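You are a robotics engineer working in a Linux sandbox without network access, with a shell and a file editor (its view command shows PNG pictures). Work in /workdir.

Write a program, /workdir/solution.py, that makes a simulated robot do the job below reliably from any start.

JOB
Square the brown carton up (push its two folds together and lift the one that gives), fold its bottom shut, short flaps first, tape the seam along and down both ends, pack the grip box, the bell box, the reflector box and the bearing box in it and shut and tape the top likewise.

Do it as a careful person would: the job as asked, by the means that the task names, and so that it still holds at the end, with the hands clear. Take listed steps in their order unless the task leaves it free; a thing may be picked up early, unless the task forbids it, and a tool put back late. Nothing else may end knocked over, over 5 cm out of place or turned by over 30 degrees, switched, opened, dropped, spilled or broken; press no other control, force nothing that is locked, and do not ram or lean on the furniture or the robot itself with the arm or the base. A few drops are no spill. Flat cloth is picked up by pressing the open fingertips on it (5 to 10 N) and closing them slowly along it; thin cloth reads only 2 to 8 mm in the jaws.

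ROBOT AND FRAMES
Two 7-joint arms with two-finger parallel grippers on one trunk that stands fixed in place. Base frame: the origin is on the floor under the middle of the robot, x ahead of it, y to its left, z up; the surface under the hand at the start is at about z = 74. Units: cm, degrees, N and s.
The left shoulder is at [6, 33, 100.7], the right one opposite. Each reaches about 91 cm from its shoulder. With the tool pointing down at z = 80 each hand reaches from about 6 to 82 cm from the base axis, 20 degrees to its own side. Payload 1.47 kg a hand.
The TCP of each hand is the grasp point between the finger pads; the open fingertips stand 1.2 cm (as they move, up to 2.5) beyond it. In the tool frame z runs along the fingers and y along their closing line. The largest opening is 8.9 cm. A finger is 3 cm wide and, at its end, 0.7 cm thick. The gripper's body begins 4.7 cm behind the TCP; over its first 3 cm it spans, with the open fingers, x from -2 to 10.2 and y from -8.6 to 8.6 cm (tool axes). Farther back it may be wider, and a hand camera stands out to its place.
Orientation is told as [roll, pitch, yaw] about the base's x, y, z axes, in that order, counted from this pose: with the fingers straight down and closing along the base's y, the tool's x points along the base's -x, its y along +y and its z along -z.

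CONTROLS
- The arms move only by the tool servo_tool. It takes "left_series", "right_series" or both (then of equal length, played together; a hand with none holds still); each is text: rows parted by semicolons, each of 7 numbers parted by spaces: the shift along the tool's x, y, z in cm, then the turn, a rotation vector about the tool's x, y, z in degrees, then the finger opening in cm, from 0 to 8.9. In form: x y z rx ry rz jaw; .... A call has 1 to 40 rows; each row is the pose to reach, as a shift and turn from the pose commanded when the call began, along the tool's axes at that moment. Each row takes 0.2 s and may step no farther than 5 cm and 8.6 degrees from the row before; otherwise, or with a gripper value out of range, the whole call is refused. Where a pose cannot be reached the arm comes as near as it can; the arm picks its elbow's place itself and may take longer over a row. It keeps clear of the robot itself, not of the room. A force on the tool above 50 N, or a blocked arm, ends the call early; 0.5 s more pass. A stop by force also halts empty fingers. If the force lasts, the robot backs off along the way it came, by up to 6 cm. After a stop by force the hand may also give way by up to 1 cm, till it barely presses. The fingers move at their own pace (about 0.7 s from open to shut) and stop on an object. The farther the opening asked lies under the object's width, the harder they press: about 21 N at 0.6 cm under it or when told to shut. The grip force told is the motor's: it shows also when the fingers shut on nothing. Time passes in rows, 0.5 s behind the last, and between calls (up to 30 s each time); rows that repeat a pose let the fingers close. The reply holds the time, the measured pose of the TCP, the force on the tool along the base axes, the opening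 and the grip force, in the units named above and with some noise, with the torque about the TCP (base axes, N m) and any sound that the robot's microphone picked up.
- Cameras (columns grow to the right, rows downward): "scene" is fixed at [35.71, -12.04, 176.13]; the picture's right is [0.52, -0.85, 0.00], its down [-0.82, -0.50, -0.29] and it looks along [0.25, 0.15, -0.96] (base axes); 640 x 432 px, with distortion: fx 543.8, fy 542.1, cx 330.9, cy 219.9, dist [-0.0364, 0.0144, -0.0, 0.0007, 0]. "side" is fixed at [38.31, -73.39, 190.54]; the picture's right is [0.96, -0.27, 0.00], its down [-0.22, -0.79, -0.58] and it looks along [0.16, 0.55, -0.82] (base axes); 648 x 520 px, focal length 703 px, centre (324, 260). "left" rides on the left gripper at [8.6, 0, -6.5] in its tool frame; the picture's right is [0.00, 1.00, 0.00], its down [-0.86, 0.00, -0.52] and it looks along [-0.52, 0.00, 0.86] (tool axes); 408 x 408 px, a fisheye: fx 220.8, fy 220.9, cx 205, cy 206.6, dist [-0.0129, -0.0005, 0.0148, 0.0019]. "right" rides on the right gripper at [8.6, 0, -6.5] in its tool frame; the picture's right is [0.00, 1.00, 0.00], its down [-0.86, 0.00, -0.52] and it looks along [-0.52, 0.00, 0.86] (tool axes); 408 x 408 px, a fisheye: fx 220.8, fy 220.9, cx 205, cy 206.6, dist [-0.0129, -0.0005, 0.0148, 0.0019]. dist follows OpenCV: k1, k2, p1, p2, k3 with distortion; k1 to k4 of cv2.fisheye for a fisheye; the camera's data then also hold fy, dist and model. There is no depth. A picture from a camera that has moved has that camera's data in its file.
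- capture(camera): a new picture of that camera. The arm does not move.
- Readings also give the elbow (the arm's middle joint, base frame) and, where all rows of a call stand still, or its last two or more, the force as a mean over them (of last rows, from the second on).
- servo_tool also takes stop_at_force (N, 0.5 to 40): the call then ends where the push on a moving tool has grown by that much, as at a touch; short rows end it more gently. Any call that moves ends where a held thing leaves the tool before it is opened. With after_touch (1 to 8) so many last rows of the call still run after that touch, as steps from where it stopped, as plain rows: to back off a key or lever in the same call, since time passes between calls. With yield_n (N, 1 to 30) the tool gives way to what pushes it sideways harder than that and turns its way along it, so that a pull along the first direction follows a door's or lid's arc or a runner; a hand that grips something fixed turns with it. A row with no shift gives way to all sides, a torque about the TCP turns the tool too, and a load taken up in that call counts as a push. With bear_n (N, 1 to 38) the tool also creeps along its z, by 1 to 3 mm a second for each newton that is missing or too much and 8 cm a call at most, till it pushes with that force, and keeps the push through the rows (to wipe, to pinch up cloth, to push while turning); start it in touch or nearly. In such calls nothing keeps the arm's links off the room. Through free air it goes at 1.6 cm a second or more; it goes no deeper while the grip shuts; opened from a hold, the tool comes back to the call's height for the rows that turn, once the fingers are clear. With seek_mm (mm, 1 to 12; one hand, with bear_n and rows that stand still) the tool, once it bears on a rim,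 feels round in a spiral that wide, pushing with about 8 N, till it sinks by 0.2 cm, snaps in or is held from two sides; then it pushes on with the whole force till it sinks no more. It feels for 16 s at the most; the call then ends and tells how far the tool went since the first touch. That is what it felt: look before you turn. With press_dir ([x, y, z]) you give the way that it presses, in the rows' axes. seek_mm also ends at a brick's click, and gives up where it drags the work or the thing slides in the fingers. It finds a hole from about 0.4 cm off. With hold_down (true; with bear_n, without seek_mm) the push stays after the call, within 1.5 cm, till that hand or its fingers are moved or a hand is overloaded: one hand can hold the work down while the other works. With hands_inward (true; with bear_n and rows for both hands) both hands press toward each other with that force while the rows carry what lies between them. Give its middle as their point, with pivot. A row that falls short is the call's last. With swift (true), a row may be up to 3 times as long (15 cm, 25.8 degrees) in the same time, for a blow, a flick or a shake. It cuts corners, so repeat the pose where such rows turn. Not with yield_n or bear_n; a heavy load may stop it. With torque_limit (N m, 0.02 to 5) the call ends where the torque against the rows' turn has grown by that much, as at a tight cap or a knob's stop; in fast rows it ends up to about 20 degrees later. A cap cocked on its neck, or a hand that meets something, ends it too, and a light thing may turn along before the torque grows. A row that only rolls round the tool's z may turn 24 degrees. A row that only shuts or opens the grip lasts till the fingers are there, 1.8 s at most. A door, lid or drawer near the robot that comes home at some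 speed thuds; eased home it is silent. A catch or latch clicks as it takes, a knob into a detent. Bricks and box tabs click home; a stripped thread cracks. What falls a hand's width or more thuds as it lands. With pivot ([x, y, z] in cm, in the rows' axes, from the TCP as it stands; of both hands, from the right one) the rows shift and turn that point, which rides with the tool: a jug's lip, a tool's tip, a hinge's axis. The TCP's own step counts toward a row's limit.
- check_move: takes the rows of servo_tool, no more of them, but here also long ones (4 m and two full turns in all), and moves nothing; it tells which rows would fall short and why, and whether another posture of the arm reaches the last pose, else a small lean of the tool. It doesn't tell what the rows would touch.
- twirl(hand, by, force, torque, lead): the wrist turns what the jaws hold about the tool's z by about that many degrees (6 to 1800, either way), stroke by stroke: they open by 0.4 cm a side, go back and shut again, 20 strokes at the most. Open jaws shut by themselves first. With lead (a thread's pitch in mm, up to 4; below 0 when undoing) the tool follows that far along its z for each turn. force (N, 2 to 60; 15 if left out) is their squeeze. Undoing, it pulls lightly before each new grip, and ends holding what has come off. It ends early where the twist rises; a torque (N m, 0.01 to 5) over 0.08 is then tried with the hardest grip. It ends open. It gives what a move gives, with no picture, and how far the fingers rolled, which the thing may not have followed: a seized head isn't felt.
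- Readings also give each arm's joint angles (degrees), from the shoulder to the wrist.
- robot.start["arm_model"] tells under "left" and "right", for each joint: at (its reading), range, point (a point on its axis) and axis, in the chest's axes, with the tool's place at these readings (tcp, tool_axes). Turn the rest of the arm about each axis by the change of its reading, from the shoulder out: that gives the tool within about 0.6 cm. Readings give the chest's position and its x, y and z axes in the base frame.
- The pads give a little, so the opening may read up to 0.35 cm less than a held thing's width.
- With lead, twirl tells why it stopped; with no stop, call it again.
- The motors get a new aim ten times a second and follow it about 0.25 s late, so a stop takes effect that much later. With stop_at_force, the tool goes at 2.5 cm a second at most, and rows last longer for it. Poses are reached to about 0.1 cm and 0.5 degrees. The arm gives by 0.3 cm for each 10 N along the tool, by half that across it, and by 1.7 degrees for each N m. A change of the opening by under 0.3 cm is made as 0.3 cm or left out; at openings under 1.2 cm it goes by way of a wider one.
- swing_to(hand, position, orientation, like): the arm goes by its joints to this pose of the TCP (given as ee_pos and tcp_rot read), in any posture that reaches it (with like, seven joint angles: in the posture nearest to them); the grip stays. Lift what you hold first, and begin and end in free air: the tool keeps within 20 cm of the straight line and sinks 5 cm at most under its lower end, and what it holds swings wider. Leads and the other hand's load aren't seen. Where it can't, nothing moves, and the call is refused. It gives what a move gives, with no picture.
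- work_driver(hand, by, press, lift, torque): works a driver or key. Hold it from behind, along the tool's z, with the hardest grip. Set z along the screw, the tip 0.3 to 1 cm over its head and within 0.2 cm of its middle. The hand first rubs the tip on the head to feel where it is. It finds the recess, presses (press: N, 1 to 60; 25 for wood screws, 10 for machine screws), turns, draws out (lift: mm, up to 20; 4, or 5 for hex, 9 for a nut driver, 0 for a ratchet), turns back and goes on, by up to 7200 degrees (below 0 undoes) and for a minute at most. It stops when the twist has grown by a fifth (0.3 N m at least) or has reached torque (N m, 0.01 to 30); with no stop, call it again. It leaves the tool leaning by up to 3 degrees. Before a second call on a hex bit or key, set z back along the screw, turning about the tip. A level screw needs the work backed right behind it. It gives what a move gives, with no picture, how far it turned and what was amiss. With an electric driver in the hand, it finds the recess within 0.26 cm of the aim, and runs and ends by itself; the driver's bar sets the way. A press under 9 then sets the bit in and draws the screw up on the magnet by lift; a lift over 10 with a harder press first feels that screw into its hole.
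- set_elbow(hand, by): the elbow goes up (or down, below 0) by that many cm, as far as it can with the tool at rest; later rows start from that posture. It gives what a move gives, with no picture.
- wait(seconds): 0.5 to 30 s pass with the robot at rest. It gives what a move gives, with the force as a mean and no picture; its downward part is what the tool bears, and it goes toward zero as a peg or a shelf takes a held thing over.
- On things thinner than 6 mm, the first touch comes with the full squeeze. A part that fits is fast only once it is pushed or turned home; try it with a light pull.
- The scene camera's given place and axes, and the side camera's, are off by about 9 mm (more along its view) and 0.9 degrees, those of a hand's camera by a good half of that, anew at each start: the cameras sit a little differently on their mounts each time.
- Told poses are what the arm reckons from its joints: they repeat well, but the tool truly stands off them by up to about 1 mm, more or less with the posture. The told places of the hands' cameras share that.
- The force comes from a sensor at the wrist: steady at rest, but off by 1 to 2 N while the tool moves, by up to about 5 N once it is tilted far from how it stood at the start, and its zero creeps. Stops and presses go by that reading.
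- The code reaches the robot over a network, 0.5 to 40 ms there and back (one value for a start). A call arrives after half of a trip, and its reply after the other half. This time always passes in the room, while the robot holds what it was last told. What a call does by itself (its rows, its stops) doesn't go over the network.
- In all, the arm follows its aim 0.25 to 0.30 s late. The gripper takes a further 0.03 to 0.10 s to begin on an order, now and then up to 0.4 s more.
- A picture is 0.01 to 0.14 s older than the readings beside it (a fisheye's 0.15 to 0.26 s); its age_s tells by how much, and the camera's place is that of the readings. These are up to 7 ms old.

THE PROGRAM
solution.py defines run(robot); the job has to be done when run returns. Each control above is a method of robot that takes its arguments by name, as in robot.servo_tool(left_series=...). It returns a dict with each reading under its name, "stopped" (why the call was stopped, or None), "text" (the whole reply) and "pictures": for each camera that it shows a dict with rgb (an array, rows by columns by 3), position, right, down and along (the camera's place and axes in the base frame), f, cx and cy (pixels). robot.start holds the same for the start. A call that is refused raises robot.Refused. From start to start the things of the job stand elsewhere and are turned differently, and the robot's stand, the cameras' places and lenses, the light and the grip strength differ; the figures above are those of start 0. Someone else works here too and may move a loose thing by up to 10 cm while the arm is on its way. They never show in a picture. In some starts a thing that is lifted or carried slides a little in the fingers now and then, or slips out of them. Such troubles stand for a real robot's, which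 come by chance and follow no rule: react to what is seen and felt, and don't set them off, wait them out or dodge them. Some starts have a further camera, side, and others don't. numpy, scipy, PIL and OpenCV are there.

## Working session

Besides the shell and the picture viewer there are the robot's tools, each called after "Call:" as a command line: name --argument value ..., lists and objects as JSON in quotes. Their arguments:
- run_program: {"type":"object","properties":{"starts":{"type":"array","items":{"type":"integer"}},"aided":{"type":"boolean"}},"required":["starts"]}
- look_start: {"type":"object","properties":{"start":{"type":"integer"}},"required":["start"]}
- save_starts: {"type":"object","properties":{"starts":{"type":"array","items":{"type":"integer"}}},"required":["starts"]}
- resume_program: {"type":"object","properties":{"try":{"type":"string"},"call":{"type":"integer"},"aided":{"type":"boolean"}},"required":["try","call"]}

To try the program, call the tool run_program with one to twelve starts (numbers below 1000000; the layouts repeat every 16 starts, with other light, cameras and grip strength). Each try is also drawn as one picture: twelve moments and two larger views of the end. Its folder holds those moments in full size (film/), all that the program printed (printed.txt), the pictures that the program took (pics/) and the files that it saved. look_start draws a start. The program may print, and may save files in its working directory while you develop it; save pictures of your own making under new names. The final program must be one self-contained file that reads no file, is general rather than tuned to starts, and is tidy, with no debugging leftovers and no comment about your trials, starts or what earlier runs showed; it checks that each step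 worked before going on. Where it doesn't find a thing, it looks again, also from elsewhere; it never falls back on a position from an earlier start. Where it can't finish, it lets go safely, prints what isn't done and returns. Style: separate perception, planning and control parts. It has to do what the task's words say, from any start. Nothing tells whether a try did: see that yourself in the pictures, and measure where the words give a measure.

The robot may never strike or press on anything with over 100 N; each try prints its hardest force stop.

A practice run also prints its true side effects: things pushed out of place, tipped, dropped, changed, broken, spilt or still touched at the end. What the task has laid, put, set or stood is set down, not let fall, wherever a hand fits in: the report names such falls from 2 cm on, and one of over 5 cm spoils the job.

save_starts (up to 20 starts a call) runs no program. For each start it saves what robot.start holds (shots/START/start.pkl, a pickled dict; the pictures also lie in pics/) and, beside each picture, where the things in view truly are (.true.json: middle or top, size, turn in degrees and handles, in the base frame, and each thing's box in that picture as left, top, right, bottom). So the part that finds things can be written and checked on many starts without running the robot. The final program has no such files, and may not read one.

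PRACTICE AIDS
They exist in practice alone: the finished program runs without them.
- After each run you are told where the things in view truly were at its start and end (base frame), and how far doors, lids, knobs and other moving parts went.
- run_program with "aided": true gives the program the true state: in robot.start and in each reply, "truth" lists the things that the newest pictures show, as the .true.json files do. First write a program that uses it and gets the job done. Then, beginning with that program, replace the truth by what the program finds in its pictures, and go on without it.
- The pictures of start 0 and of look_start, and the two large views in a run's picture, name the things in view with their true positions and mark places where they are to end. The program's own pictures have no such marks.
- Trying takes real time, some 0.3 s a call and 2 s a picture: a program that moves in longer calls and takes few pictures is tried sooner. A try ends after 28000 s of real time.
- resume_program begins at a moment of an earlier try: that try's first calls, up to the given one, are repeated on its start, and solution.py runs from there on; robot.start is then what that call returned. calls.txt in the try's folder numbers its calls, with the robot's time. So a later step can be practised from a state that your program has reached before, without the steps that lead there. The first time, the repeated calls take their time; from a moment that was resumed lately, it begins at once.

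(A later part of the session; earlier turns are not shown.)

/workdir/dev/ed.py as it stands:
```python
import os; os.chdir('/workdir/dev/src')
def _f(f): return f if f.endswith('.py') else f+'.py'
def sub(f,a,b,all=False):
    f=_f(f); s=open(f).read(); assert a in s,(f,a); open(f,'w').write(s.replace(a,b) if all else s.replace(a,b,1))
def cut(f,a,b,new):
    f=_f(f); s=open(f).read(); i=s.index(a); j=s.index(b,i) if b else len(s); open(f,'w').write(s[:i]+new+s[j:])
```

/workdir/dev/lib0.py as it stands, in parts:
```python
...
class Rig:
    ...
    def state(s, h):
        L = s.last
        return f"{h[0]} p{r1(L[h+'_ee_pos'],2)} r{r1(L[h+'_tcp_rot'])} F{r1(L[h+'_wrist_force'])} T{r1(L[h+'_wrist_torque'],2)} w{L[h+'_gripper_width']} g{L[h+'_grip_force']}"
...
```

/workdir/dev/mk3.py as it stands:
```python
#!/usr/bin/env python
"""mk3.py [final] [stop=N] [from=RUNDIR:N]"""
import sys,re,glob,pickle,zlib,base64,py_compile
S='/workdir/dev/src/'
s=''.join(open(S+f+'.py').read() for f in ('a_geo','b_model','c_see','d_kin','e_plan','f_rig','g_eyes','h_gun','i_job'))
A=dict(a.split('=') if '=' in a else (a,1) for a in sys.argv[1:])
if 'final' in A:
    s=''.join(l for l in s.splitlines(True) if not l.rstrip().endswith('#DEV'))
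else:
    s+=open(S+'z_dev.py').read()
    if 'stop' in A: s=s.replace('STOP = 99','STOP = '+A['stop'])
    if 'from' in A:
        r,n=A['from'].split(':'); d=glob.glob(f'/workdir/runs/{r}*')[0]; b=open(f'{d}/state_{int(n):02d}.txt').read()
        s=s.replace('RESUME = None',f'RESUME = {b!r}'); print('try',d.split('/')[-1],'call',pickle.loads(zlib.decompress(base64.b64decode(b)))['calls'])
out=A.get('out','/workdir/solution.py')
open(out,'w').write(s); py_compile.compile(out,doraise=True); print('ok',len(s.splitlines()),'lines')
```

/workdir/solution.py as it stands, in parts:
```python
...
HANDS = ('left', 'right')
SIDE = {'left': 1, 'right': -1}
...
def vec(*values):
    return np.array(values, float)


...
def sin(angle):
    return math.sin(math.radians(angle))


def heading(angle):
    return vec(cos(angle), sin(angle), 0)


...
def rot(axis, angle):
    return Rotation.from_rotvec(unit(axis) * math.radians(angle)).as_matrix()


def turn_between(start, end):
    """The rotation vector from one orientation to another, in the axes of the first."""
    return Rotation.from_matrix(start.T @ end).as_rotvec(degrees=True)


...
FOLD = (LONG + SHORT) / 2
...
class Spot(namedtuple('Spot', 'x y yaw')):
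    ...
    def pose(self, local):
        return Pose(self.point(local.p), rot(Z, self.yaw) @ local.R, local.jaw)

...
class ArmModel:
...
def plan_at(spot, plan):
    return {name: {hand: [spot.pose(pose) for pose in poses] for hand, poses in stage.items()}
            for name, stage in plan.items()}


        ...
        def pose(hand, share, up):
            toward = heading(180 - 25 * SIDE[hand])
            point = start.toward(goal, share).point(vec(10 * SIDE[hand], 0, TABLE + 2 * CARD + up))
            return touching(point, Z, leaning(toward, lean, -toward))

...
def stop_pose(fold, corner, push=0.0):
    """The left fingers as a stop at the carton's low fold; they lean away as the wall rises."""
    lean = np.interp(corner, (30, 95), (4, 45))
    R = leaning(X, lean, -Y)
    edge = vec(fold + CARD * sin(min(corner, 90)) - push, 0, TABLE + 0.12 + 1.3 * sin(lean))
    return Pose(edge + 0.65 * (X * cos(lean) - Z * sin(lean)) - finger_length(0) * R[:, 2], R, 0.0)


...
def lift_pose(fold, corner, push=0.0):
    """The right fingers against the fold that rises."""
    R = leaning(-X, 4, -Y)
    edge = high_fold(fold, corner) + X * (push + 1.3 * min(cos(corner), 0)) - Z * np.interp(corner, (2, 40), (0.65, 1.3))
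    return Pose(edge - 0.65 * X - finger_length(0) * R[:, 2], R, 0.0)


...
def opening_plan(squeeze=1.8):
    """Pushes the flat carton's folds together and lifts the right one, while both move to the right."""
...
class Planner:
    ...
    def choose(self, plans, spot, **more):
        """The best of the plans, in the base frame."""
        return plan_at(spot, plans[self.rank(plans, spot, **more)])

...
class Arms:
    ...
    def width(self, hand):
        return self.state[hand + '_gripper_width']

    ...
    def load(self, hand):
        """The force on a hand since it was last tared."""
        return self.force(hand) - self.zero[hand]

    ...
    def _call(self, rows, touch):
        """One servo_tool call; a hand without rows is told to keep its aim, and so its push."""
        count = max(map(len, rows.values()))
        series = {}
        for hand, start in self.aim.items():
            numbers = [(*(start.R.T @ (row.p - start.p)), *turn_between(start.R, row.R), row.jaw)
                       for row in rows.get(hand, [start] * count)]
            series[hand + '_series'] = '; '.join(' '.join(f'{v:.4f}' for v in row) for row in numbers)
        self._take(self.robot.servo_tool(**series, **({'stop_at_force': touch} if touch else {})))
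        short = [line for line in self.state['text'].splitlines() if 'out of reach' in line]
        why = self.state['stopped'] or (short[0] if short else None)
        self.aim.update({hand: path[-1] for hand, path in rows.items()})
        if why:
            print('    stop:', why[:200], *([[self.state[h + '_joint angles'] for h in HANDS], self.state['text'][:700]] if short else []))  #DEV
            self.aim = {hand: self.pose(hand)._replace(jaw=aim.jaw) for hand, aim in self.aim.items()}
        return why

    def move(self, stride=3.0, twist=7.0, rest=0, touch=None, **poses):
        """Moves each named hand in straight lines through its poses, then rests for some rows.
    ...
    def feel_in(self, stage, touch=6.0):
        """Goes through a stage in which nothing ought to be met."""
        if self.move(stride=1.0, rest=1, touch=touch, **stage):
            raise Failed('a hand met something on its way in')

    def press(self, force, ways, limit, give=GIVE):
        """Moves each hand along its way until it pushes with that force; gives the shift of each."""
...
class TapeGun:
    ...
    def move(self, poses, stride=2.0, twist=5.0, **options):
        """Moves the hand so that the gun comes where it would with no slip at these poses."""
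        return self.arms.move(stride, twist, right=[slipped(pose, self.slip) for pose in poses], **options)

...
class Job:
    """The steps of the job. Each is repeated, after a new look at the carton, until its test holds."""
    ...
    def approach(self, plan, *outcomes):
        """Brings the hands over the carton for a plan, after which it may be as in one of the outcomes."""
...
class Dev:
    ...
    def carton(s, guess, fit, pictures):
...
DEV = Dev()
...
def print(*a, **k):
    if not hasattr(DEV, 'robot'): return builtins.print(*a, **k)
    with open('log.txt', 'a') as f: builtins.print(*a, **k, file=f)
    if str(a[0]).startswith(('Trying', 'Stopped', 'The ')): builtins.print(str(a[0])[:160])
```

View /tmp/m.png

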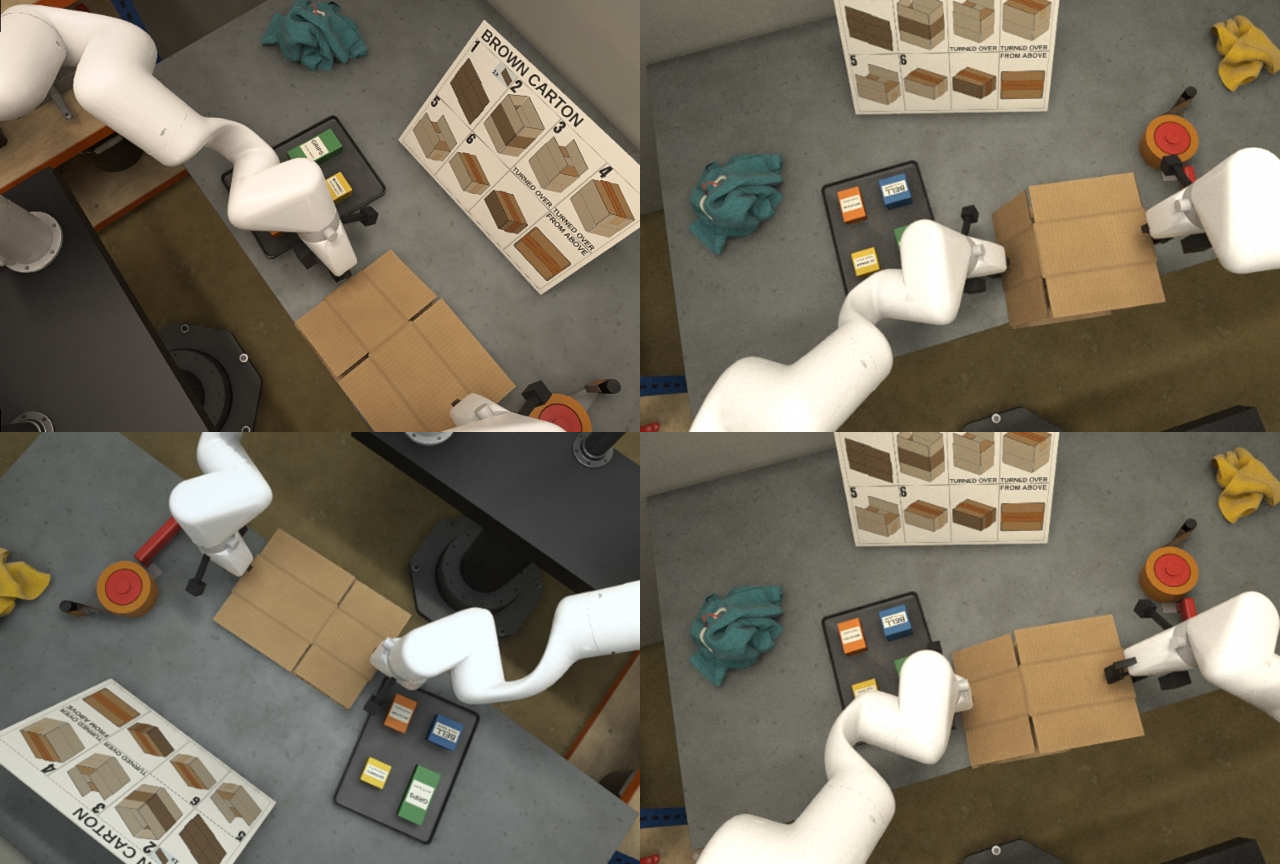

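```bash
cd /workdir; python - <<'E'
exec(open('/workdir/dev/ed.py').read())
sub('f_rig',"self.state['text'][:700]] if short else []))  #DEV","self.state['text'][:900]] if short or 'limit' in why else []))  #DEV")
E
python dev/mk3.py from=038_start28:1 stop=2; cat >> solution.py <<'E'
def open_up(self):
        spot, arms = self.carton.spot, self.arms
        plan = self.planner.choose([opening_plan()], spot)
        self.approach(plan, self.carton._replace(corner=30))
        arms.move(**plan['near'])
        arms.feel_in(plan['down'], 9)
        arms.move(0.3, rest=3, **plan['push'])
        shifts = arms.press(25, {hand: -SIDE[hand] * heading(spot.yaw) for hand in HANDS}, 2.0)
        plan = plan_at(spot, opening_plan(1.0 + np.linalg.norm(shifts['left'] - shifts['right']) / 2))
        arms.move(rest=2, **plan['give'])
        for i in range(0,20):
            arms.move(**{h: p[i] for h, p in plan['raise'].items()})
            builtins.print(24+4*i, arms.load('left').round(1), arms.load('right').round(1), np.round(arms.state['left_joint angles']).astype(int), np.round(arms.state['right_joint angles']).astype(int), arms.sounds[-2:])
            if i in (9,11): DEV.robot.capture(camera='right'); DEV.robot.capture(camera='scene')
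        raise SystemExit
Job.open_up = open_up
E
```

```text
try 038_start28 call 24
ok 2253 lines
```

Call:
resume_program --try "038_start28" --call 24

```text
start 28: the program ran to its end; ended at 123 s after 54 calls; force stops 0; side effects: carton right is still touched; carton back is still touched; carton left is still touched; picture: runs/039_start28/film.png
truly, at the start (base frame, cm): brown carton middle [58.2, -14.6, 74.2], turned -97.0 degrees; grip box middle [63.1, 6.9, 75.9], turned 90.0 degrees; brown carton inside top [54.0, -14.1, 81.3], turned -97.0 degrees; bell box middle [76.1, 6.9, 76.4], turned 90.0 degrees; reflector box middle [76.0, 16.2, 75.7], turned 90.0 degrees; bearing box middle [63.5, 16.2, 75.9], turned 90.0 degrees; brown carton back wall middle [56.5, -28.5, 75.1], turned to 178.0 degrees (shut 90.0, open 0.0); brown carton back bottom flap middle [48.2, -27.5, 75.1], turned to 0.0 degrees (shut 90.0, open 0.0); brown carton back top flap middle [64.8, -29.5, 75.1], turned to 0.0 degrees (shut 90.0, open 0.0); brown carton left wall middle [58.5, -11.6, 74.8], turned to 2.0 degrees (shut 90.0, open 0.0); brown carton front bottom flap middle [49.8, -13.6, 74.2], turned to 0.0 degrees (shut 90.0, open 0.0); brown carton left bottom flap middle [50.6, -10.6, 74.8], turned to 0.0 degrees (shut 90.0, open 0.0); brown carton front top flap middle [66.5, -15.6, 74.2], turned to 0.0 degrees (shut 90.0, open 0.0); brown carton left top flap middle [66.5, -12.5, 74.8], turned to 0.0 degrees (shut 90.0, open 0.0); red tape gun middle [66.1, -50.4, 76.9], turned -13.0 degrees; black spares tray middle [68.5, 11.4, 74.7], turned 90.0 degrees
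truly, at the end (base frame, cm): brown carton middle [53.6, -24.3, 74.3], turned -102.0 degrees; grip box middle [63.1, 6.9, 75.9], turned 90.0 degrees; brown carton inside top [49.5, -23.5, 81.4], turned -102.0 degrees; bell box middle [76.1, 6.9, 76.4], turned 90.0 degrees; reflector box middle [76.0, 16.2, 75.7], turned 90.0 degrees; bearing box middle [63.5, 16.2, 75.9], turned 90.0 degrees; brown carton left wall middle [56.0, -13.1, 81.4], turned to 100.3 degrees (shut 90.0, open 0.0); brown carton right wall middle [51.8, -33.1, 81.3], turned to 100.3 degrees (shut 90.0, open 0.0); brown carton left bottom flap middle [48.1, -11.5, 81.4], turned to -0.0 degrees (shut 90.0, open 0.0); brown carton left top flap middle [63.8, -14.8, 81.4], turned to 0.0 degrees (shut 90.0, open 0.0); brown carton back wall middle [54.1, -21.9, 88.4], turned to 79.7 degrees (shut 90.0, open 0.0); brown carton right bottom flap middle [44.0, -31.4, 81.3], turned to 0.0 degrees (shut 90.0, open 0.0); brown carton right top flap middle [59.6, -34.7, 81.3], turned to -0.0 degrees (shut 90.0, open 0.0); brown carton back bottom flap middle [45.9, -20.2, 88.4], turned to -0.0 degrees (shut 90.0, open 0.0); brown carton back top flap middle [62.3, -23.6, 88.4], turned to 0.0 degrees (shut 90.0, open 0.0); brown carton front bottom flap middle [45.4, -22.6, 74.3], turned to 0.9 degrees (shut 90.0, open 0.0)
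truly, parts that move: brown carton back wall turns from 90 (shut) to 0 (open) degrees: 178 at the start, 79.7 to 178 on the way, 79.7 at the end; brown carton back bottom flap turns from 90 (shut) to 0 (open) degrees: 0 at the start, 0 to 0 on the way, -0 at the end; brown carton back top flap turns from 90 (shut) to 0 (open) degrees: 0 at the start, 0 to 0 on the way, 0 at the end; brown carton left wall turns from 90 (shut) to 0 (open) degrees: 2 at the start, 2 to 100.3 on the way, 100.3 at the end; brown carton front bottom flap turns from 90 (shut) to 0 (open) degrees: 0 at the start, 0 to 0.9 on the way, 0.9 at the end; brown carton left bottom flap turns from 90 (shut) to 0 (open) degrees: 0 at the start, 0 to 0 on the way, -0 at the end; brown carton front top flap turns from 90 (shut) to 0 (open) degrees: 0 at the start, 0 to 0 on the way, 0 at the end; brown carton left top flap turns from 90 (shut) to 0 (open) degrees: 0 at the start, 0 to 0 on the way, 0 at the end
24 [2.5 9.4 2.6] [-1.4 -7.   0.6] [ 22  46  15  86 -10  48  28] [ -7  10  -1 133   6  37   0] []
28 [ 1.8 10.8  3. ] [-1.9 -7.8  1. ] [ 23  46  15  85 -10  49  28] [ -7   8  -1 133   6  38   0] []
32 [ 1.7 13.   3.6] [-2.1 -9.3  1.3] [ 22  46  15  85 -10  48  27] [ -7   8  -1 133   6  40   1] []
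36 [ 2.3 13.3  2.1] [ -2.5 -11.2   2.1] [20 46 17 87 -8 46 26] [ -7   7  -1 132   6  41   1] []
40 [ 4.1 15.   0.8] [ -2.5 -13.1   2.8] [18 46 18 88 -6 45 24] [ -7   6  -1 132   6  42   1] []
44 [ 3.8 18.2  1.3] [ -2.9 -15.1   3.7] [17 46 20 88 -5 43 22] [ -7   5  -1 131   5  43   2] []
48 [ 3.1 20.3  3. ] [ -3.3 -16.6   4.3] [15 47 21 89 -3 42 20] [ -7   4  -1 131   5  44   2] []
52 [ 4.3 23.2  1.7] [ -3.5 -18.7   5.5] [13 47 23 90 -2 41 18] [ -7   3  -1 131   5  46   2] []
56 [ 3.8 27.2  2.8] [ -3.9 -21.4   7.2] [12 48 24 90  0 40 16] [ -7   3  -1 130   5  47   2] []
60 [ 0.4  2.1 -1. ] [-0.6 -3.3  2.1] [11 48 27 91  2 38 15] [ -6   2   0 130   5  47   3] []
64 [ 0.9  4.  -1.3] [-0.7 -3.4  1.8] [ 9 50 29 91  4 37 13] [ -6   2   0 130   5  48   3] []
68 [ 1.3  4.5 -1.4] [-0.5 -3.3  2.6] [ 8 51 31 91  5 36 11] [ -6   2   0 129   5  49   3] []
72 [ 1.1  3.2 -1.5] [-0.8 -3.   2.7] [ 6 52 33 91  6 34  9] [ -6   1   0 129   5  49   3] []
76 [ 1.   3.2 -1.3] [-0.5 -2.9  2.5] [ 5 53 35 91  8 34  8] [ -6   1   0 129   5  50   4] []
80 [ 1.1  3.9 -1.5] [-0.5 -2.7  3.8] [ 4 54 37 91  9 33  6] [ -5   1   0 128   5  50   4] []
84 [ 0.9  3.4 -1.5] [-1.4 -2.5  5. ] [ 2 56 39 91 10 31  4] [ -5   1   0 128   5  50   4] []
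88 [ 0.6  4.  -1.4] [-0.4 -2.3  4.5] [ 1 58 41 91 11 31  2] [ -5   1   0 128   5  50   4] []
92 [ 0.6  3.7 -0.9] [-0.7 -1.8  4.6] [ 0 60 43 90 12 30  0] [ -5   1   1 128   5  50   5] []
96 [ 0.4  2.8 -1.2] [-0.7 -1.4  4.7] [-2 60 45 91 13 30 -2] [ -4   1   1 128   5  50   6] []
100 [ 0.7  3.4 -1.4] [-0.8 -1.4  6.2] [-2 60 45 91 13 29 -2] [ -4   2   2 128   5  50   8] []
```

```bash
cd /workdir; python - <<'E'
s=open('solution.py').read()
a=s.index("        for i in range(0,20):"); b=s.index("        raise SystemExit")
s=s[:a]+'''        A=rot(Z,spot.yaw)
        for i in range(0,8):
            arms.move(**{h: p[i] for h, p in plan['raise'].items()})
            builtins.print(24+4*i, *[x for h in HANDS for x in ((arms.load(h)@A).round(1), (vec(*arms.state[h+'_wrist_torque'])@A*100).round(0), ((arms.pose(h).p-arms.aim[h].p)@A).round(2), arms.width(h), '|')])
        for c in ('left','right','scene','side'):
            try: r=DEV.robot.capture(camera=c)
            except Exception as e: builtins.print(e)
        builtins.print({k:t.get('now') for k,t in DEV.T.items() if 'wall' in k})
'''+s[b:]
open('solution.py','w').write(s)
E
```

```text
(no output)
```

Call:
resume_program --try "038_start28" --call 24 --aided true

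```text
start 28: the program ran to its end; ended at 200 s after 81 calls; force stops 0; side effects: carton is still touched; carton left is still touched; carton back is still touched; picture: runs/040_start28/film.png
truly, at the start (base frame, cm): brown carton middle [58.2, -14.6, 74.2], turned -97.0 degrees; grip box middle [63.1, 6.9, 75.9], turned 90.0 degrees; brown carton inside top [54.0, -14.1, 81.3], turned -97.0 degrees; bell box middle [76.1, 6.9, 76.4], turned 90.0 degrees; reflector box middle [76.0, 16.2, 75.7], turned 90.0 degrees; bearing box middle [63.5, 16.2, 75.9], turned 90.0 degrees; brown carton back wall middle [56.5, -28.5, 75.1], turned to 178.0 degrees (shut 90.0, open 0.0); brown carton back bottom flap middle [48.2, -27.5, 75.1], turned to 0.0 degrees (shut 90.0, open 0.0); brown carton back top flap middle [64.8, -29.5, 75.1], turned to 0.0 degrees (shut 90.0, open 0.0); brown carton left wall middle [58.5, -11.6, 74.8], turned to 2.0 degrees (shut 90.0, open 0.0); brown carton front bottom flap middle [49.8, -13.6, 74.2], turned to 0.0 degrees (shut 90.0, open 0.0); brown carton left bottom flap middle [50.6, -10.6, 74.8], turned to 0.0 degrees (shut 90.0, open 0.0); brown carton front top flap middle [66.5, -15.6, 74.2], turned to 0.0 degrees (shut 90.0, open 0.0); brown carton left top flap middle [66.5, -12.5, 74.8], turned to 0.0 degrees (shut 90.0, open 0.0); red tape gun middle [66.1, -50.4, 76.9], turned -13.0 degrees; black spares tray middle [68.5, 11.4, 74.7], turned 90.0 degrees
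truly, at the end (base frame, cm): brown carton middle [55.6, -14.9, 77.2], turned -104.0 degrees; grip box middle [63.1, 6.9, 75.9], turned 90.0 degrees; brown carton inside top [52.0, -11.8, 84.0], turned -104.0 degrees; bell box middle [76.1, 6.9, 76.4], turned 90.0 degrees; reflector box middle [76.0, 16.2, 75.7], turned 90.0 degrees; bearing box middle [63.5, 16.2, 75.9], turned 90.0 degrees; brown carton left wall middle [56.4, -11.9, 76.9], turned to 2.3 degrees (shut 90.0, open 0.0); brown carton right wall middle [51.8, -30.6, 82.5], turned to 2.3 degrees (shut 90.0, open 0.0); brown carton left bottom flap middle [48.6, -10.0, 76.9], turned to 0.0 degrees (shut 90.0, open 0.0); brown carton left top flap middle [64.1, -13.8, 76.9], turned to 0.0 degrees (shut 90.0, open 0.0); brown carton back wall middle [52.6, -27.6, 82.3], turned to 177.8 degrees (shut 90.0, open 0.0); brown carton right top flap middle [59.6, -32.4, 82.5], turned to -0.0 degrees (shut 90.0, open 0.0); brown carton front bottom flap middle [47.5, -12.9, 77.2], turned to 0.1 degrees (shut 90.0, open 0.0); brown carton front top flap middle [63.8, -16.9, 77.2], turned to 0.0 degrees (shut 90.0, open 0.0); brown carton back bottom flap middle [44.4, -25.6, 82.3], turned to 0.0 degrees (shut 90.0, open 0.0); brown carton back top flap middle [60.7, -29.6, 82.3], turned to 0.0 degrees (shut 90.0, open 0.0)
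truly, parts that move: brown carton back wall turns from 90 (shut) to 0 (open) degrees: 178 at the start, 177.8 to 178 on the way, 177.8 at the end; brown carton back bottom flap turns from 90 (shut) to 0 (open) degrees: 0 at the start, 0 to 0 on the way, 0 at the end; brown carton back top flap turns from 90 (shut) to 0 (open) degrees: 0 at the start, 0 to 0 on the way, 0 at the end; brown carton left wall turns from 90 (shut) to 0 (open) degrees: 2 at the start, 2 to 2.3 on the way, 2.3 at the end; brown carton front bottom flap turns from 90 (shut) to 0 (open) degrees: 0 at the start, 0 to 0.1 on the way, 0.1 at the end; brown carton left bottom flap turns from 90 (shut) to 0 (open) degrees: 0 at the start, 0 to 0 on the way, 0 at the end; brown carton front top flap turns from 90 (shut) to 0 (open) degrees: 0 at the start, 0 to 0 on the way, 0 at the end; brown carton left top flap turns from 90 (shut) to 0 (open) degrees: 0 at the start, 0 to 0 on the way, 0 at the end
24 [10.   1.   2.2] [ -4. -16. -10.] [ 0.91 -0.27  0.1 ] 0.0 | [-7.8 -0.3  0.7] [ 2. 12.  1.] [-0.36 -0.06 -0.01] 0.0 |
28 [10.6  0.4  2.5] [  1. -17.  -1.] [ 0.99 -0.3   0.07] 0.0 | [-8.2  0.1  0.9] [-2. 14.  0.] [-0.47 -0.05  0.01] 0.0 |
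32 [12.3 -0.5  2.7] [  2. -23.  -6.] [ 1.14 -0.31  0.04] 0.0 | [-9.7  0.1  1.4] [ 1. 16. -1.] [-0.53 -0.09  0.08] 0.0 |
36 [13.4 -0.3  0.6] [  6. -22.  -7.] [ 1.29 -0.39 -0.01] 0.0 | [-11.4   0.1   2.2] [-2. 21. -1.] [-0.66 -0.06  0.11] 0.0 |
40 [16.4 -0.2  0.8] [  0. -28. -10.] [ 1.52 -0.4  -0.03] 0.0 | [-13.7  -0.3   2.8] [ 1. 20.  0.] [-0.72 -0.16  0.12] 0.0 |
44 [19.   0.6  1.1] [ -2. -31. -17.] [ 1.7  -0.44 -0.06] 0.0 | [-15.2  -0.3   3.8] [ 0. 25.  0.] [-0.88 -0.16  0.19] 0.0 |
48 [21.4  1.5  2.2] [  6. -34. -19.] [ 1.94 -0.52 -0.11] 0.0 | [-17.3  -0.2   4.5] [ 0. 22.  0.] [-0.99 -0.23  0.28] 0.0 |
52 [24.   0.8  0.7] [ -3. -40. -30.] [ 2.23 -0.57 -0.12] 0.0 | [-19.5  -0.6   5.7] [ 0. 26.  0.] [-1.13 -0.21  0.34] 0.0 |
{'brown carton back wall': 177.8, 'brown carton left wall': 2.3, 'brown carton right wall': 2.3}
```

```bash
cd /workdir; cat > /tmp/exp_open.py <<'E'
def open_up(self):
        spot, arms = self.carton.spot, self.arms
        plan = self.planner.choose([opening_plan()], spot)
        self.approach(plan, self.carton._replace(corner=30))
        arms.move(**plan['near'])
        arms.feel_in(plan['down'], 9)
        A=rot(Z,spot.yaw)
        def rep(tag):
            DEV.robot.capture(camera='right')
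            builtins.print(tag, DEV.calls, *[x for h in HANDS for x in ((arms.load(h)@A).round(1)[::2], round((vec(*arms.state[h+'_wrist_torque'])@A*100)[1]), ((arms.pose(h).p-arms.aim[h].p)@A).round(2)[::2], round((arms.pose(h).R@turn_between(arms.pose(h).R,arms.aim[h].R)@A)[1],1), '|')], DEV.T['brown carton back wall']['now'])
        def go(c,push):
            arms.move(0.3, rest=3, left=spot.pose(stop_pose(FOLD,2,push)), right=spot.pose(lift_pose(FOLD,c,push))); rep((c,push))
        rep('down')
        for c,p in [(2,1.0),(2,1.6),(5,1.6),(8,1.6),(8,1.9),(8,2.2),(8,2.5),(11,2.5),(14,2.5)]: go(c,p)
        raise SystemExit
Job.open_up = open_up
E
python dev/mk3.py from=038_start28:1 stop=2; cat /tmp/exp_open.py >> solution.py
```

```text
try 038_start28 call 24
ok 2253 lines
```

Call:
resume_program --try "038_start28" --call 24 --aided true

```text
start 28: the program ran to its end; ended at 158 s after 66 calls; force stops 0; side effects: carton is still touched; carton left is still touched; carton back is still touched; picture: runs/041_start28/film.png
truly, at the start (base frame, cm): brown carton middle [58.2, -14.6, 74.2], turned -97.0 degrees; grip box middle [63.1, 6.9, 75.9], turned 90.0 degrees; brown carton inside top [54.0, -14.1, 81.3], turned -97.0 degrees; bell box middle [76.1, 6.9, 76.4], turned 90.0 degrees; reflector box middle [76.0, 16.2, 75.7], turned 90.0 degrees; bearing box middle [63.5, 16.2, 75.9], turned 90.0 degrees; brown carton back wall middle [56.5, -28.5, 75.1], turned to 178.0 degrees (shut 90.0, open 0.0); brown carton back bottom flap middle [48.2, -27.5, 75.1], turned to 0.0 degrees (shut 90.0, open 0.0); brown carton back top flap middle [64.8, -29.5, 75.1], turned to 0.0 degrees (shut 90.0, open 0.0); brown carton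 left wall middle [58.5, -11.6, 74.8], turned to 2.0 degrees (shut 90.0, open 0.0); brown carton front bottom flap middle [49.8, -13.6, 74.2], turned to 0.0 degrees (shut 90.0, open 0.0); brown carton left bottom flap middle [50.6, -10.6, 74.8], turned to 0.0 degrees (shut 90.0, open 0.0); brown carton front top flap middle [66.5, -15.6, 74.2], turned to 0.0 degrees (shut 90.0, open 0.0); brown carton left top flap middle [66.5, -12.5, 74.8], turned to 0.0 degrees (shut 90.0, open 0.0); red tape gun middle [66.1, -50.4, 76.9], turned -13.0 degrees; black spares tray middle [68.5, 11.4, 74.7], turned 90.0 degrees
truly, at the end (base frame, cm): brown carton middle [56.7, -12.9, 75.0], turned -103.0 degrees; grip box middle [63.1, 6.9, 75.9], turned 90.0 degrees; brown carton inside top [52.8, -11.3, 82.1], turned -103.0 degrees; bell box middle [76.1, 6.9, 76.4], turned 90.0 degrees; reflector box middle [76.0, 16.2, 75.7], turned 90.0 degrees; bearing box middle [63.5, 16.2, 75.9], turned 90.0 degrees; brown carton left wall middle [57.4, -9.9, 75.4], turned to 2.1 degrees (shut 90.0, open 0.0); brown carton right wall middle [52.8, -29.3, 76.6], turned to 2.1 degrees (shut 90.0, open 0.0); brown carton left bottom flap middle [49.7, -8.0, 75.4], turned to 0.0 degrees (shut 90.0, open 0.0); brown carton left top flap middle [65.2, -11.8, 75.4], turned to 0.0 degrees (shut 90.0, open 0.0); brown carton back wall middle [53.5, -26.3, 77.0], turned to 177.9 degrees (shut 90.0, open 0.0); brown carton right top flap middle [60.6, -31.2, 76.6], turned to -0.0 degrees (shut 90.0, open 0.0); brown carton front bottom flap middle [48.6, -10.9, 75.0], turned to 0.1 degrees (shut 90.0, open 0.0); brown carton front top flap middle [64.9, -14.8, 75.0], turned to 0.0 degrees (shut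 90.0, open 0.0); brown carton back bottom flap middle [45.3, -24.4, 77.0], turned to 0.0 degrees (shut 90.0, open 0.0); brown carton back top flap middle [61.7, -28.3, 77.0], turned to 0.0 degrees (shut 90.0, open 0.0)
truly, parts that move: brown carton back wall turns from 90 (shut) to 0 (open) degrees: 178 at the start, 177.9 to 178 on the way, 177.9 at the end; brown carton back bottom flap turns from 90 (shut) to 0 (open) degrees: 0 at the start, 0 to 0 on the way, 0 at the end; brown carton back top flap turns from 90 (shut) to 0 (open) degrees: 0 at the start, 0 to 0 on the way, 0 at the end; brown carton left wall turns from 90 (shut) to 0 (open) degrees: 2 at the start, 2 to 2.1 on the way, 2.1 at the end; brown carton front bottom flap turns from 90 (shut) to 0 (open) degrees: 0 at the start, 0 to 0.1 on the way, 0.1 at the end; brown carton left bottom flap turns from 90 (shut) to 0 (open) degrees: 0 at the start, 0 to 0 on the way, 0 at the end; brown carton front top flap turns from 90 (shut) to 0 (open) degrees: 0 at the start, 0 to 0 on the way, 0 at the end; brown carton left top flap turns from 90 (shut) to 0 (open) degrees: 0 at the start, 0 to 0 on the way, 0 at the end
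down 72 [-0.3  0.3] -1 [ 0. -0.] -0.1 | [0.1 0.3] 8 [ 0.02 -0.01] -0.1 | 178.0
(2, 1.0) 74 [15.5  3.2] -28 [1.34 0.04] 1.1 | [-16.3   0.9] 26 [-1.    0.02] -0.7 | 178.0
(2, 1.6) 76 [21.4  4.3] -40 [1.94 0.03] 1.6 | [-22.8   1.1] 32 [-1.52  0.02] -1.0 | 178.0
(5, 1.6) 78 [21.7  4.3] -38 [1.97 0.03] 1.6 | [-22.8   0.5] 35 [-1.48  0.04] -1.0 | 178.0
(8, 1.6) 80 [21.8  4.3] -40 [1.99 0.04] 1.6 | [-23.    0.9] 35 [-1.49  0.03] -1.0 | 178.0
(8, 1.9) 82 [25.8  6.8] -45 [2.32 0.08] 1.9 | [-27.5   1.1] 43 [-1.73  0.05] -1.1 | 177.9
(8, 2.2) 84 [29.2  8. ] -51 [2.59 0.11] 2.2 | [-30.4   1.4] 48 [-1.99  0.05] -1.3 | 177.9
(8, 2.5) 86 [32.5  8. ] -60 [2.93 0.1 ] 2.5 | [-34.5   1.6] 51 [-2.18 -0.02] -1.4 | 177.9
(11, 2.5) 88 [32.9  7.7] -58 [2.97 0.1 ] 2.5 | [-34.5   2.2] 49 [-2.18  0.04] -1.4 | 177.9
(14, 2.5) 90 [33.3  7.7] -60 [3.  0.1] 2.5 | [-34.9   3.1] 50 [-2.23  0.07] -1.4 | 177.9
```

```bash
cd /workdir; python - <<'E'
exec(open('/workdir/dev/ed.py').read())
sub('e_plan',"np.interp(corner, (30, 95), (4, 45))","np.interp(corner, (30, 95), (9, 45))")
sub('e_plan',"TABLE + 0.12 + 1.3 * sin(lean)","TABLE + np.interp(corner, (10, 30), (0, 0.12)) + 1.3 * sin(lean)")
E
sed -i 's/\[(2,1.0).*\]: go/[(2,0.5),(2,1.0),(5,1.0),(5,1.3),(5,1.6),(8,1.6),(8,1.9),(11,1.9)]: go/' /tmp/exp_open.py
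python dev/mk3.py from=038_start28:1 stop=2; cat /tmp/exp_open.py >> solution.py
```

```text
try 038_start28 call 24
ok 2253 lines
```

Call:
resume_program --try "038_start28" --call 24 --aided true

```text
start 28: the program ran to its end; ended at 194 s after 81 calls; force stops 0; side effects: carton is still touched; carton left is still touched; carton back is still touched; picture: runs/042_start28/film.png
truly, at the start (base frame, cm): brown carton middle [58.2, -14.6, 74.2], turned -97.0 degrees; grip box middle [63.1, 6.9, 75.9], turned 90.0 degrees; brown carton inside top [54.0, -14.1, 81.3], turned -97.0 degrees; bell box middle [76.1, 6.9, 76.4], turned 90.0 degrees; reflector box middle [76.0, 16.2, 75.7], turned 90.0 degrees; bearing box middle [63.5, 16.2, 75.9], turned 90.0 degrees; brown carton back wall middle [56.5, -28.5, 75.1], turned to 178.0 degrees (shut 90.0, open 0.0); brown carton back bottom flap middle [48.2, -27.5, 75.1], turned to 0.0 degrees (shut 90.0, open 0.0); brown carton back top flap middle [64.8, -29.5, 75.1], turned to 0.0 degrees (shut 90.0, open 0.0); brown carton left wall middle [58.5, -11.6, 74.8], turned to 2.0 degrees (shut 90.0, open 0.0); brown carton front bottom flap middle [49.8, -13.6, 74.2], turned to 0.0 degrees (shut 90.0, open 0.0); brown carton left bottom flap middle [50.6, -10.6, 74.8], turned to 0.0 degrees (shut 90.0, open 0.0); brown carton front top flap middle [66.5, -15.6, 74.2], turned to 0.0 degrees (shut 90.0, open 0.0); brown carton left top flap middle [66.5, -12.5, 74.8], turned to 0.0 degrees (shut 90.0, open 0.0); red tape gun middle [66.1, -50.4, 76.9], turned -13.0 degrees; black spares tray middle [68.5, 11.4, 74.7], turned 90.0 degrees
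truly, at the end (base frame, cm): brown carton middle [55.1, -12.3, 74.2], turned -101.0 degrees; grip box middle [63.1, 6.9, 75.9], turned 90.0 degrees; brown carton inside top [51.0, -11.5, 81.3], turned -101.0 degrees; bell box middle [76.1, 6.9, 76.4], turned 90.0 degrees; reflector box middle [76.0, 16.2, 75.7], turned 90.0 degrees; bearing box middle [63.5, 16.2, 75.9], turned 90.0 degrees; brown carton left wall middle [55.7, -9.2, 75.9], turned to 10.8 degrees (shut 90.0, open 0.0); brown carton right wall middle [51.9, -28.9, 75.5], turned to 10.8 degrees (shut 90.0, open 0.0); brown carton left bottom flap middle [47.9, -7.7, 75.9], turned to 0.0 degrees (shut 90.0, open 0.0); brown carton left top flap middle [63.6, -10.7, 75.9], turned to 0.0 degrees (shut 90.0, open 0.0); brown carton back wall middle [52.5, -25.8, 77.2], turned to 169.2 degrees (shut 90.0, open 0.0); brown carton right top flap middle [59.8, -30.4, 75.5], turned to -0.0 degrees (shut 90.0, open 0.0); brown carton front bottom flap middle [46.9, -10.7, 74.2], turned to 0.1 degrees (shut 90.0, open 0.0); brown carton front top flap middle [63.3, -13.9, 74.2], turned to 0.0 degrees (shut 90.0, open 0.0); brown carton back bottom flap middle [44.3, -24.2, 77.2], turned to 0.0 degrees (shut 90.0, open 0.0); brown carton back top flap middle [60.7, -27.4, 77.2], turned to 0.0 degrees (shut 90.0, open 0.0)
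truly, parts that move: brown carton back wall turns from 90 (shut) to 0 (open) degrees: 178 at the start, 169.2 to 178 on the way, 169.2 at the end; brown carton back bottom flap turns from 90 (shut) to 0 (open) degrees: 0 at the start, 0 to 0 on the way, 0 at the end; brown carton back top flap turns from 90 (shut) to 0 (open) degrees: 0 at the start, 0 to 0 on the way, 0 at the end; brown carton left wall turns from 90 (shut) to 0 (open) degrees: 2 at the start, 2 to 10.8 on the way, 10.8 at the end; brown carton front bottom flap turns from 90 (shut) to 0 (open) degrees: 0 at the start, 0 to 0.1 on the way, 0.1 at the end; brown carton left bottom flap turns from 90 (shut) to 0 (open) degrees: 0 at the start, 0 to 0 on the way, 0 at the end; brown carton front top flap turns from 90 (shut) to 0 (open) degrees: 0 at the start, 0 to 0 on the way, 0 at the end; brown carton left top flap turns from 90 (shut) to 0 (open) degrees: 0 at the start, 0 to 0 on the way, 0 at the end
down 89 [-0.2  0.3] 2 [0.04 0.01] -0.1 | [0. 0.] 2 [ 0.02 -0.03] -0.1 | 178.0
(2, 0.5) 91 [9.3 1.8] -14 [0.78 0.06] 0.5 | [-9.2  0.3] 14 [-0.57 -0.02] -0.5 | 178.0
(2, 1.0) 93 [15.2  3.9] -25 [1.26 0.05] 0.9 | [-15.8   0.4] 22 [-1.03 -0.01] -0.7 | 178.0
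(5, 1.0) 95 [15.3  4.1] -24 [1.28 0.05] 0.9 | [-15.7  -0.3] 25 [-1.   -0.02] -0.7 | 178.0
(5, 1.3) 97 [18.9  5.6] -30 [1.57 0.05] 1.1 | [-20.3  -0.1] 33 [-1.28 -0.01] -0.9 | 177.9
(5, 1.6) 99 [22.3  6.9] -38 [1.93 0.08] 1.4 | [-24.3   0.2] 37 [-1.53 -0.01] -1.0 | 177.9
(8, 1.6) 101 [22.6  6.6] -39 [1.94 0.08] 1.4 | [-23.5   0.7] 37 [-1.48  0.02] -1.0 | 177.9
(8, 1.9) 103 [25.8  7.8] -45 [2.23 0.1 ] 1.7 | [-27.6   2.2] 40 [-1.72  0.07] -1.1 | 172.2
(11, 1.9) 105 [26.1  7.6] -43 [2.23 0.11] 1.7 | [-27.1   3.1] 36 [-1.71  0.12] -1.0 | 169.2
```

```bash
cd /workdir; python - <<'E'
import cv2,numpy as np
ims=[cv2.resize(cv2.imread(f'runs/038_start{s}/bench.png'),None,fx=2,fy=2,interpolation=cv2.INTER_LINEAR) for s in (23,28,20,22)]
cv2.imwrite('/tmp/m.png',np.vstack([np.hstack(ims[:2]),np.hstack(ims[2:])]))
E
grep -h "opening spot" runs/038_start2[02456]/log.txt runs/038_start21/log.txt | cut -c1-200;  grep "work spot" runs/038_start*/log.txt | cut -c1-200
```

```text
opening spot [[66.3, -24.8, 92.8], [56.5, -20.1, 90.0]] [[10.3, 910.2, 7864.1, 2516.2, 0.0, 0.0, 0.0, 0.0], [0.8, 0.2, 2.2, 0.9, 2.7, 0.0, 0.0, 1.1]]
opening spot [[56.8, -20.2, 90.8], [56.5, -20.2, 90.0]] [[0.8, 0.3, 3.9, 1.1, 2.2, 0.0, 0.0, 0.0], [0.8, 0.2, 2.3, 1.0, 2.7, 0.0, 0.0, 0.0]]
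opening spot [[61.4, -26.4, 93.7], [52.5, -25.7, 88.3]] [[1.7, 95.1, 731.4, 247.5, 0.0, 0.0, 0.0, 0.0], [1.2, 0.6, 3.1, 2.0, 2.5, 0.0, 0.0, 1.0]]
opening spot [[53.0, -26.0, 89.4], [52.5, -26.0, 88.3]] [[1.2, 0.8, 6.4, 2.6, 1.2, 0.0, 0.0, 0.0], [1.2, 0.7, 2.5, 2.3, 2.5, 0.0, 0.0, 0.1]]
opening spot [[52.8, -26.0, 88.9], [52.5, -26.0, 88.3]] [[1.2, 0.8, 3.8, 2.6, 1.6, 0.0, 0.0, 0.0], [1.2, 0.7, 2.5, 2.4, 2.5, 0.0, 0.0, 0.0]]
opening spot [[64.2, -12.6, 62.4], [58.0, -9.9, 85.0]] [[67.1, 494.0, 132160.5, 1455.6, 0.0, 0.0, 0.0, 0.0], [0.0, 0.0, 0.4, 0.1, 0.0, 0.0, 0.0, 1.1]]
opening spot [[58.2, -9.5, 83.1], [58.0, -9.5, 83.3]] [[0.0, 0.0, 0.3, 0.1, 0.0, 0.0, 0.0, 0.0], [0.0, 0.0, 0.3, 0.1, 0.0, 0.0, 0.0, 0.0]]
opening spot [[60.9, -22.5, 98.0], [50.5, -23.2, 90.0]] [[12.9, 47.2, 1141.4, 15.7, 0.0, 0.2, 0.1, 0.0], [0.1, 0.1, 0.5, 0.2, 0.0, 0.0, 0.0, 1.2]]
opening spot [[51.0, -23.4, 90.7], [50.5, -23.4, 90.0]] [[0.1, 0.1, 0.5, 0.2, 0.0, 0.0, 0.0, 0.0], [0.1, 0.1, 0.4, 0.2, 0.0, 0.0, 0.0, 0.1]]
opening spot [[61.8, -20.5, 116.4], [49.5, -20.5, 98.3]] [[374.3, 1227.1, 132200.2, 143.5, 0.0, 4.8, 1.2, 0.0], [0.2, 0.1, 0.8, 0.0, 0.3, 0.1, 0.1, 1.5]]
opening spot [[50.0, -21.1, 100.4], [49.5, -20.4, 98.3]] [[0.1, 0.1, 1.8, 0.0, 0.3, 0.1, 0.0, 0.0], [0.2, 0.1, 0.7, 0.0, 0.3, 0.1, 0.0, 0.1]]
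opening spot [[64.0, -13.2, 96.7], [51.5, -9.2, 80.0]] [[93.8, 41.9, 1493.1, 2.5, 0.0, 4.8, 1.2, 0.0], [0.6, 0.0, 0.8, 0.0, 0.2, 0.1, 0.1, 1.6]]
opening spot [[51.9, -9.6, 81.7], [50.5, -9.0, 83.3]] [[0.7, 0.0, 1.1, 0.0, 0.1, 0.1, 0.0, 0.0], [0.6, 0.0, 0.7, 0.0, 0.3, 0.1, 0.0, 0.2]]
runs/038_start20/log.txt:work spot [ 61.5 -14.5 184.3] [[0.6, 0.6, 0.1, 0.3, 0.0, 0.0, 0.0, 0.0, 2.0, 2.5, 0.4, 4.8, 2.9, 8.0, 2.9, 0.4, 0.2, 1.1, 0.0]]
runs/038_start21/log.txt:work spot [ 54.5  -5.  200.3] [[1.8, 3.0, 0.0, 0.2, 0.0, 0.0, 0.0, 0.0, 1.4, 1.5, 0.1, 1.8, 1.1, 6.2, 2.3, 0.0, 0.0, 0.3, 0.0]]
runs/038_start22/log.txt:work spot [ 57.5 -19.9 189.7] [[0.7, 1.2, 0.0, 0.3, 0.0, 0.0, 0.0, 0.0, 1.0, 0.8, 3.1, 7.2, 3.7, 4.3, 1.5, 0.5, 0.3, 1.3, 0.0]]
runs/038_start24/log.txt:work spot [ 63.5  -0.1 175. ] [[0.6, 0.8, 0.0, 0.5, 0.1, 0.0, 0.0, 0.0, 1.1, 1.1, 0.0, 2.2, 1.5, 6.3, 1.0, 0.0, 0.0, 0.0, 0.0]]
runs/038_start25/log.txt:work spot [ 53.5 -18.7 196.3] [[0.6, 0.6, 0.0, 0.2, 0.0, 0.0, 0.0, 0.0, 0.4, 0.5, 0.3, 4.1, 1.4, 4.7, 0.8, 0.1, 0.0, 0.6, 0.0]]
runs/038_start26/log.txt:work spot [ 54.  -18.1 196.3] [[0.5, 0.6, 0.0, 0.2, 0.0, 0.0, 0.0, 0.0, 0.5, 0.5, 1.9, 3.0, 2.3, 4.4, 0.8, 0.1, 0.0, 0.3, 0.0]]
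```

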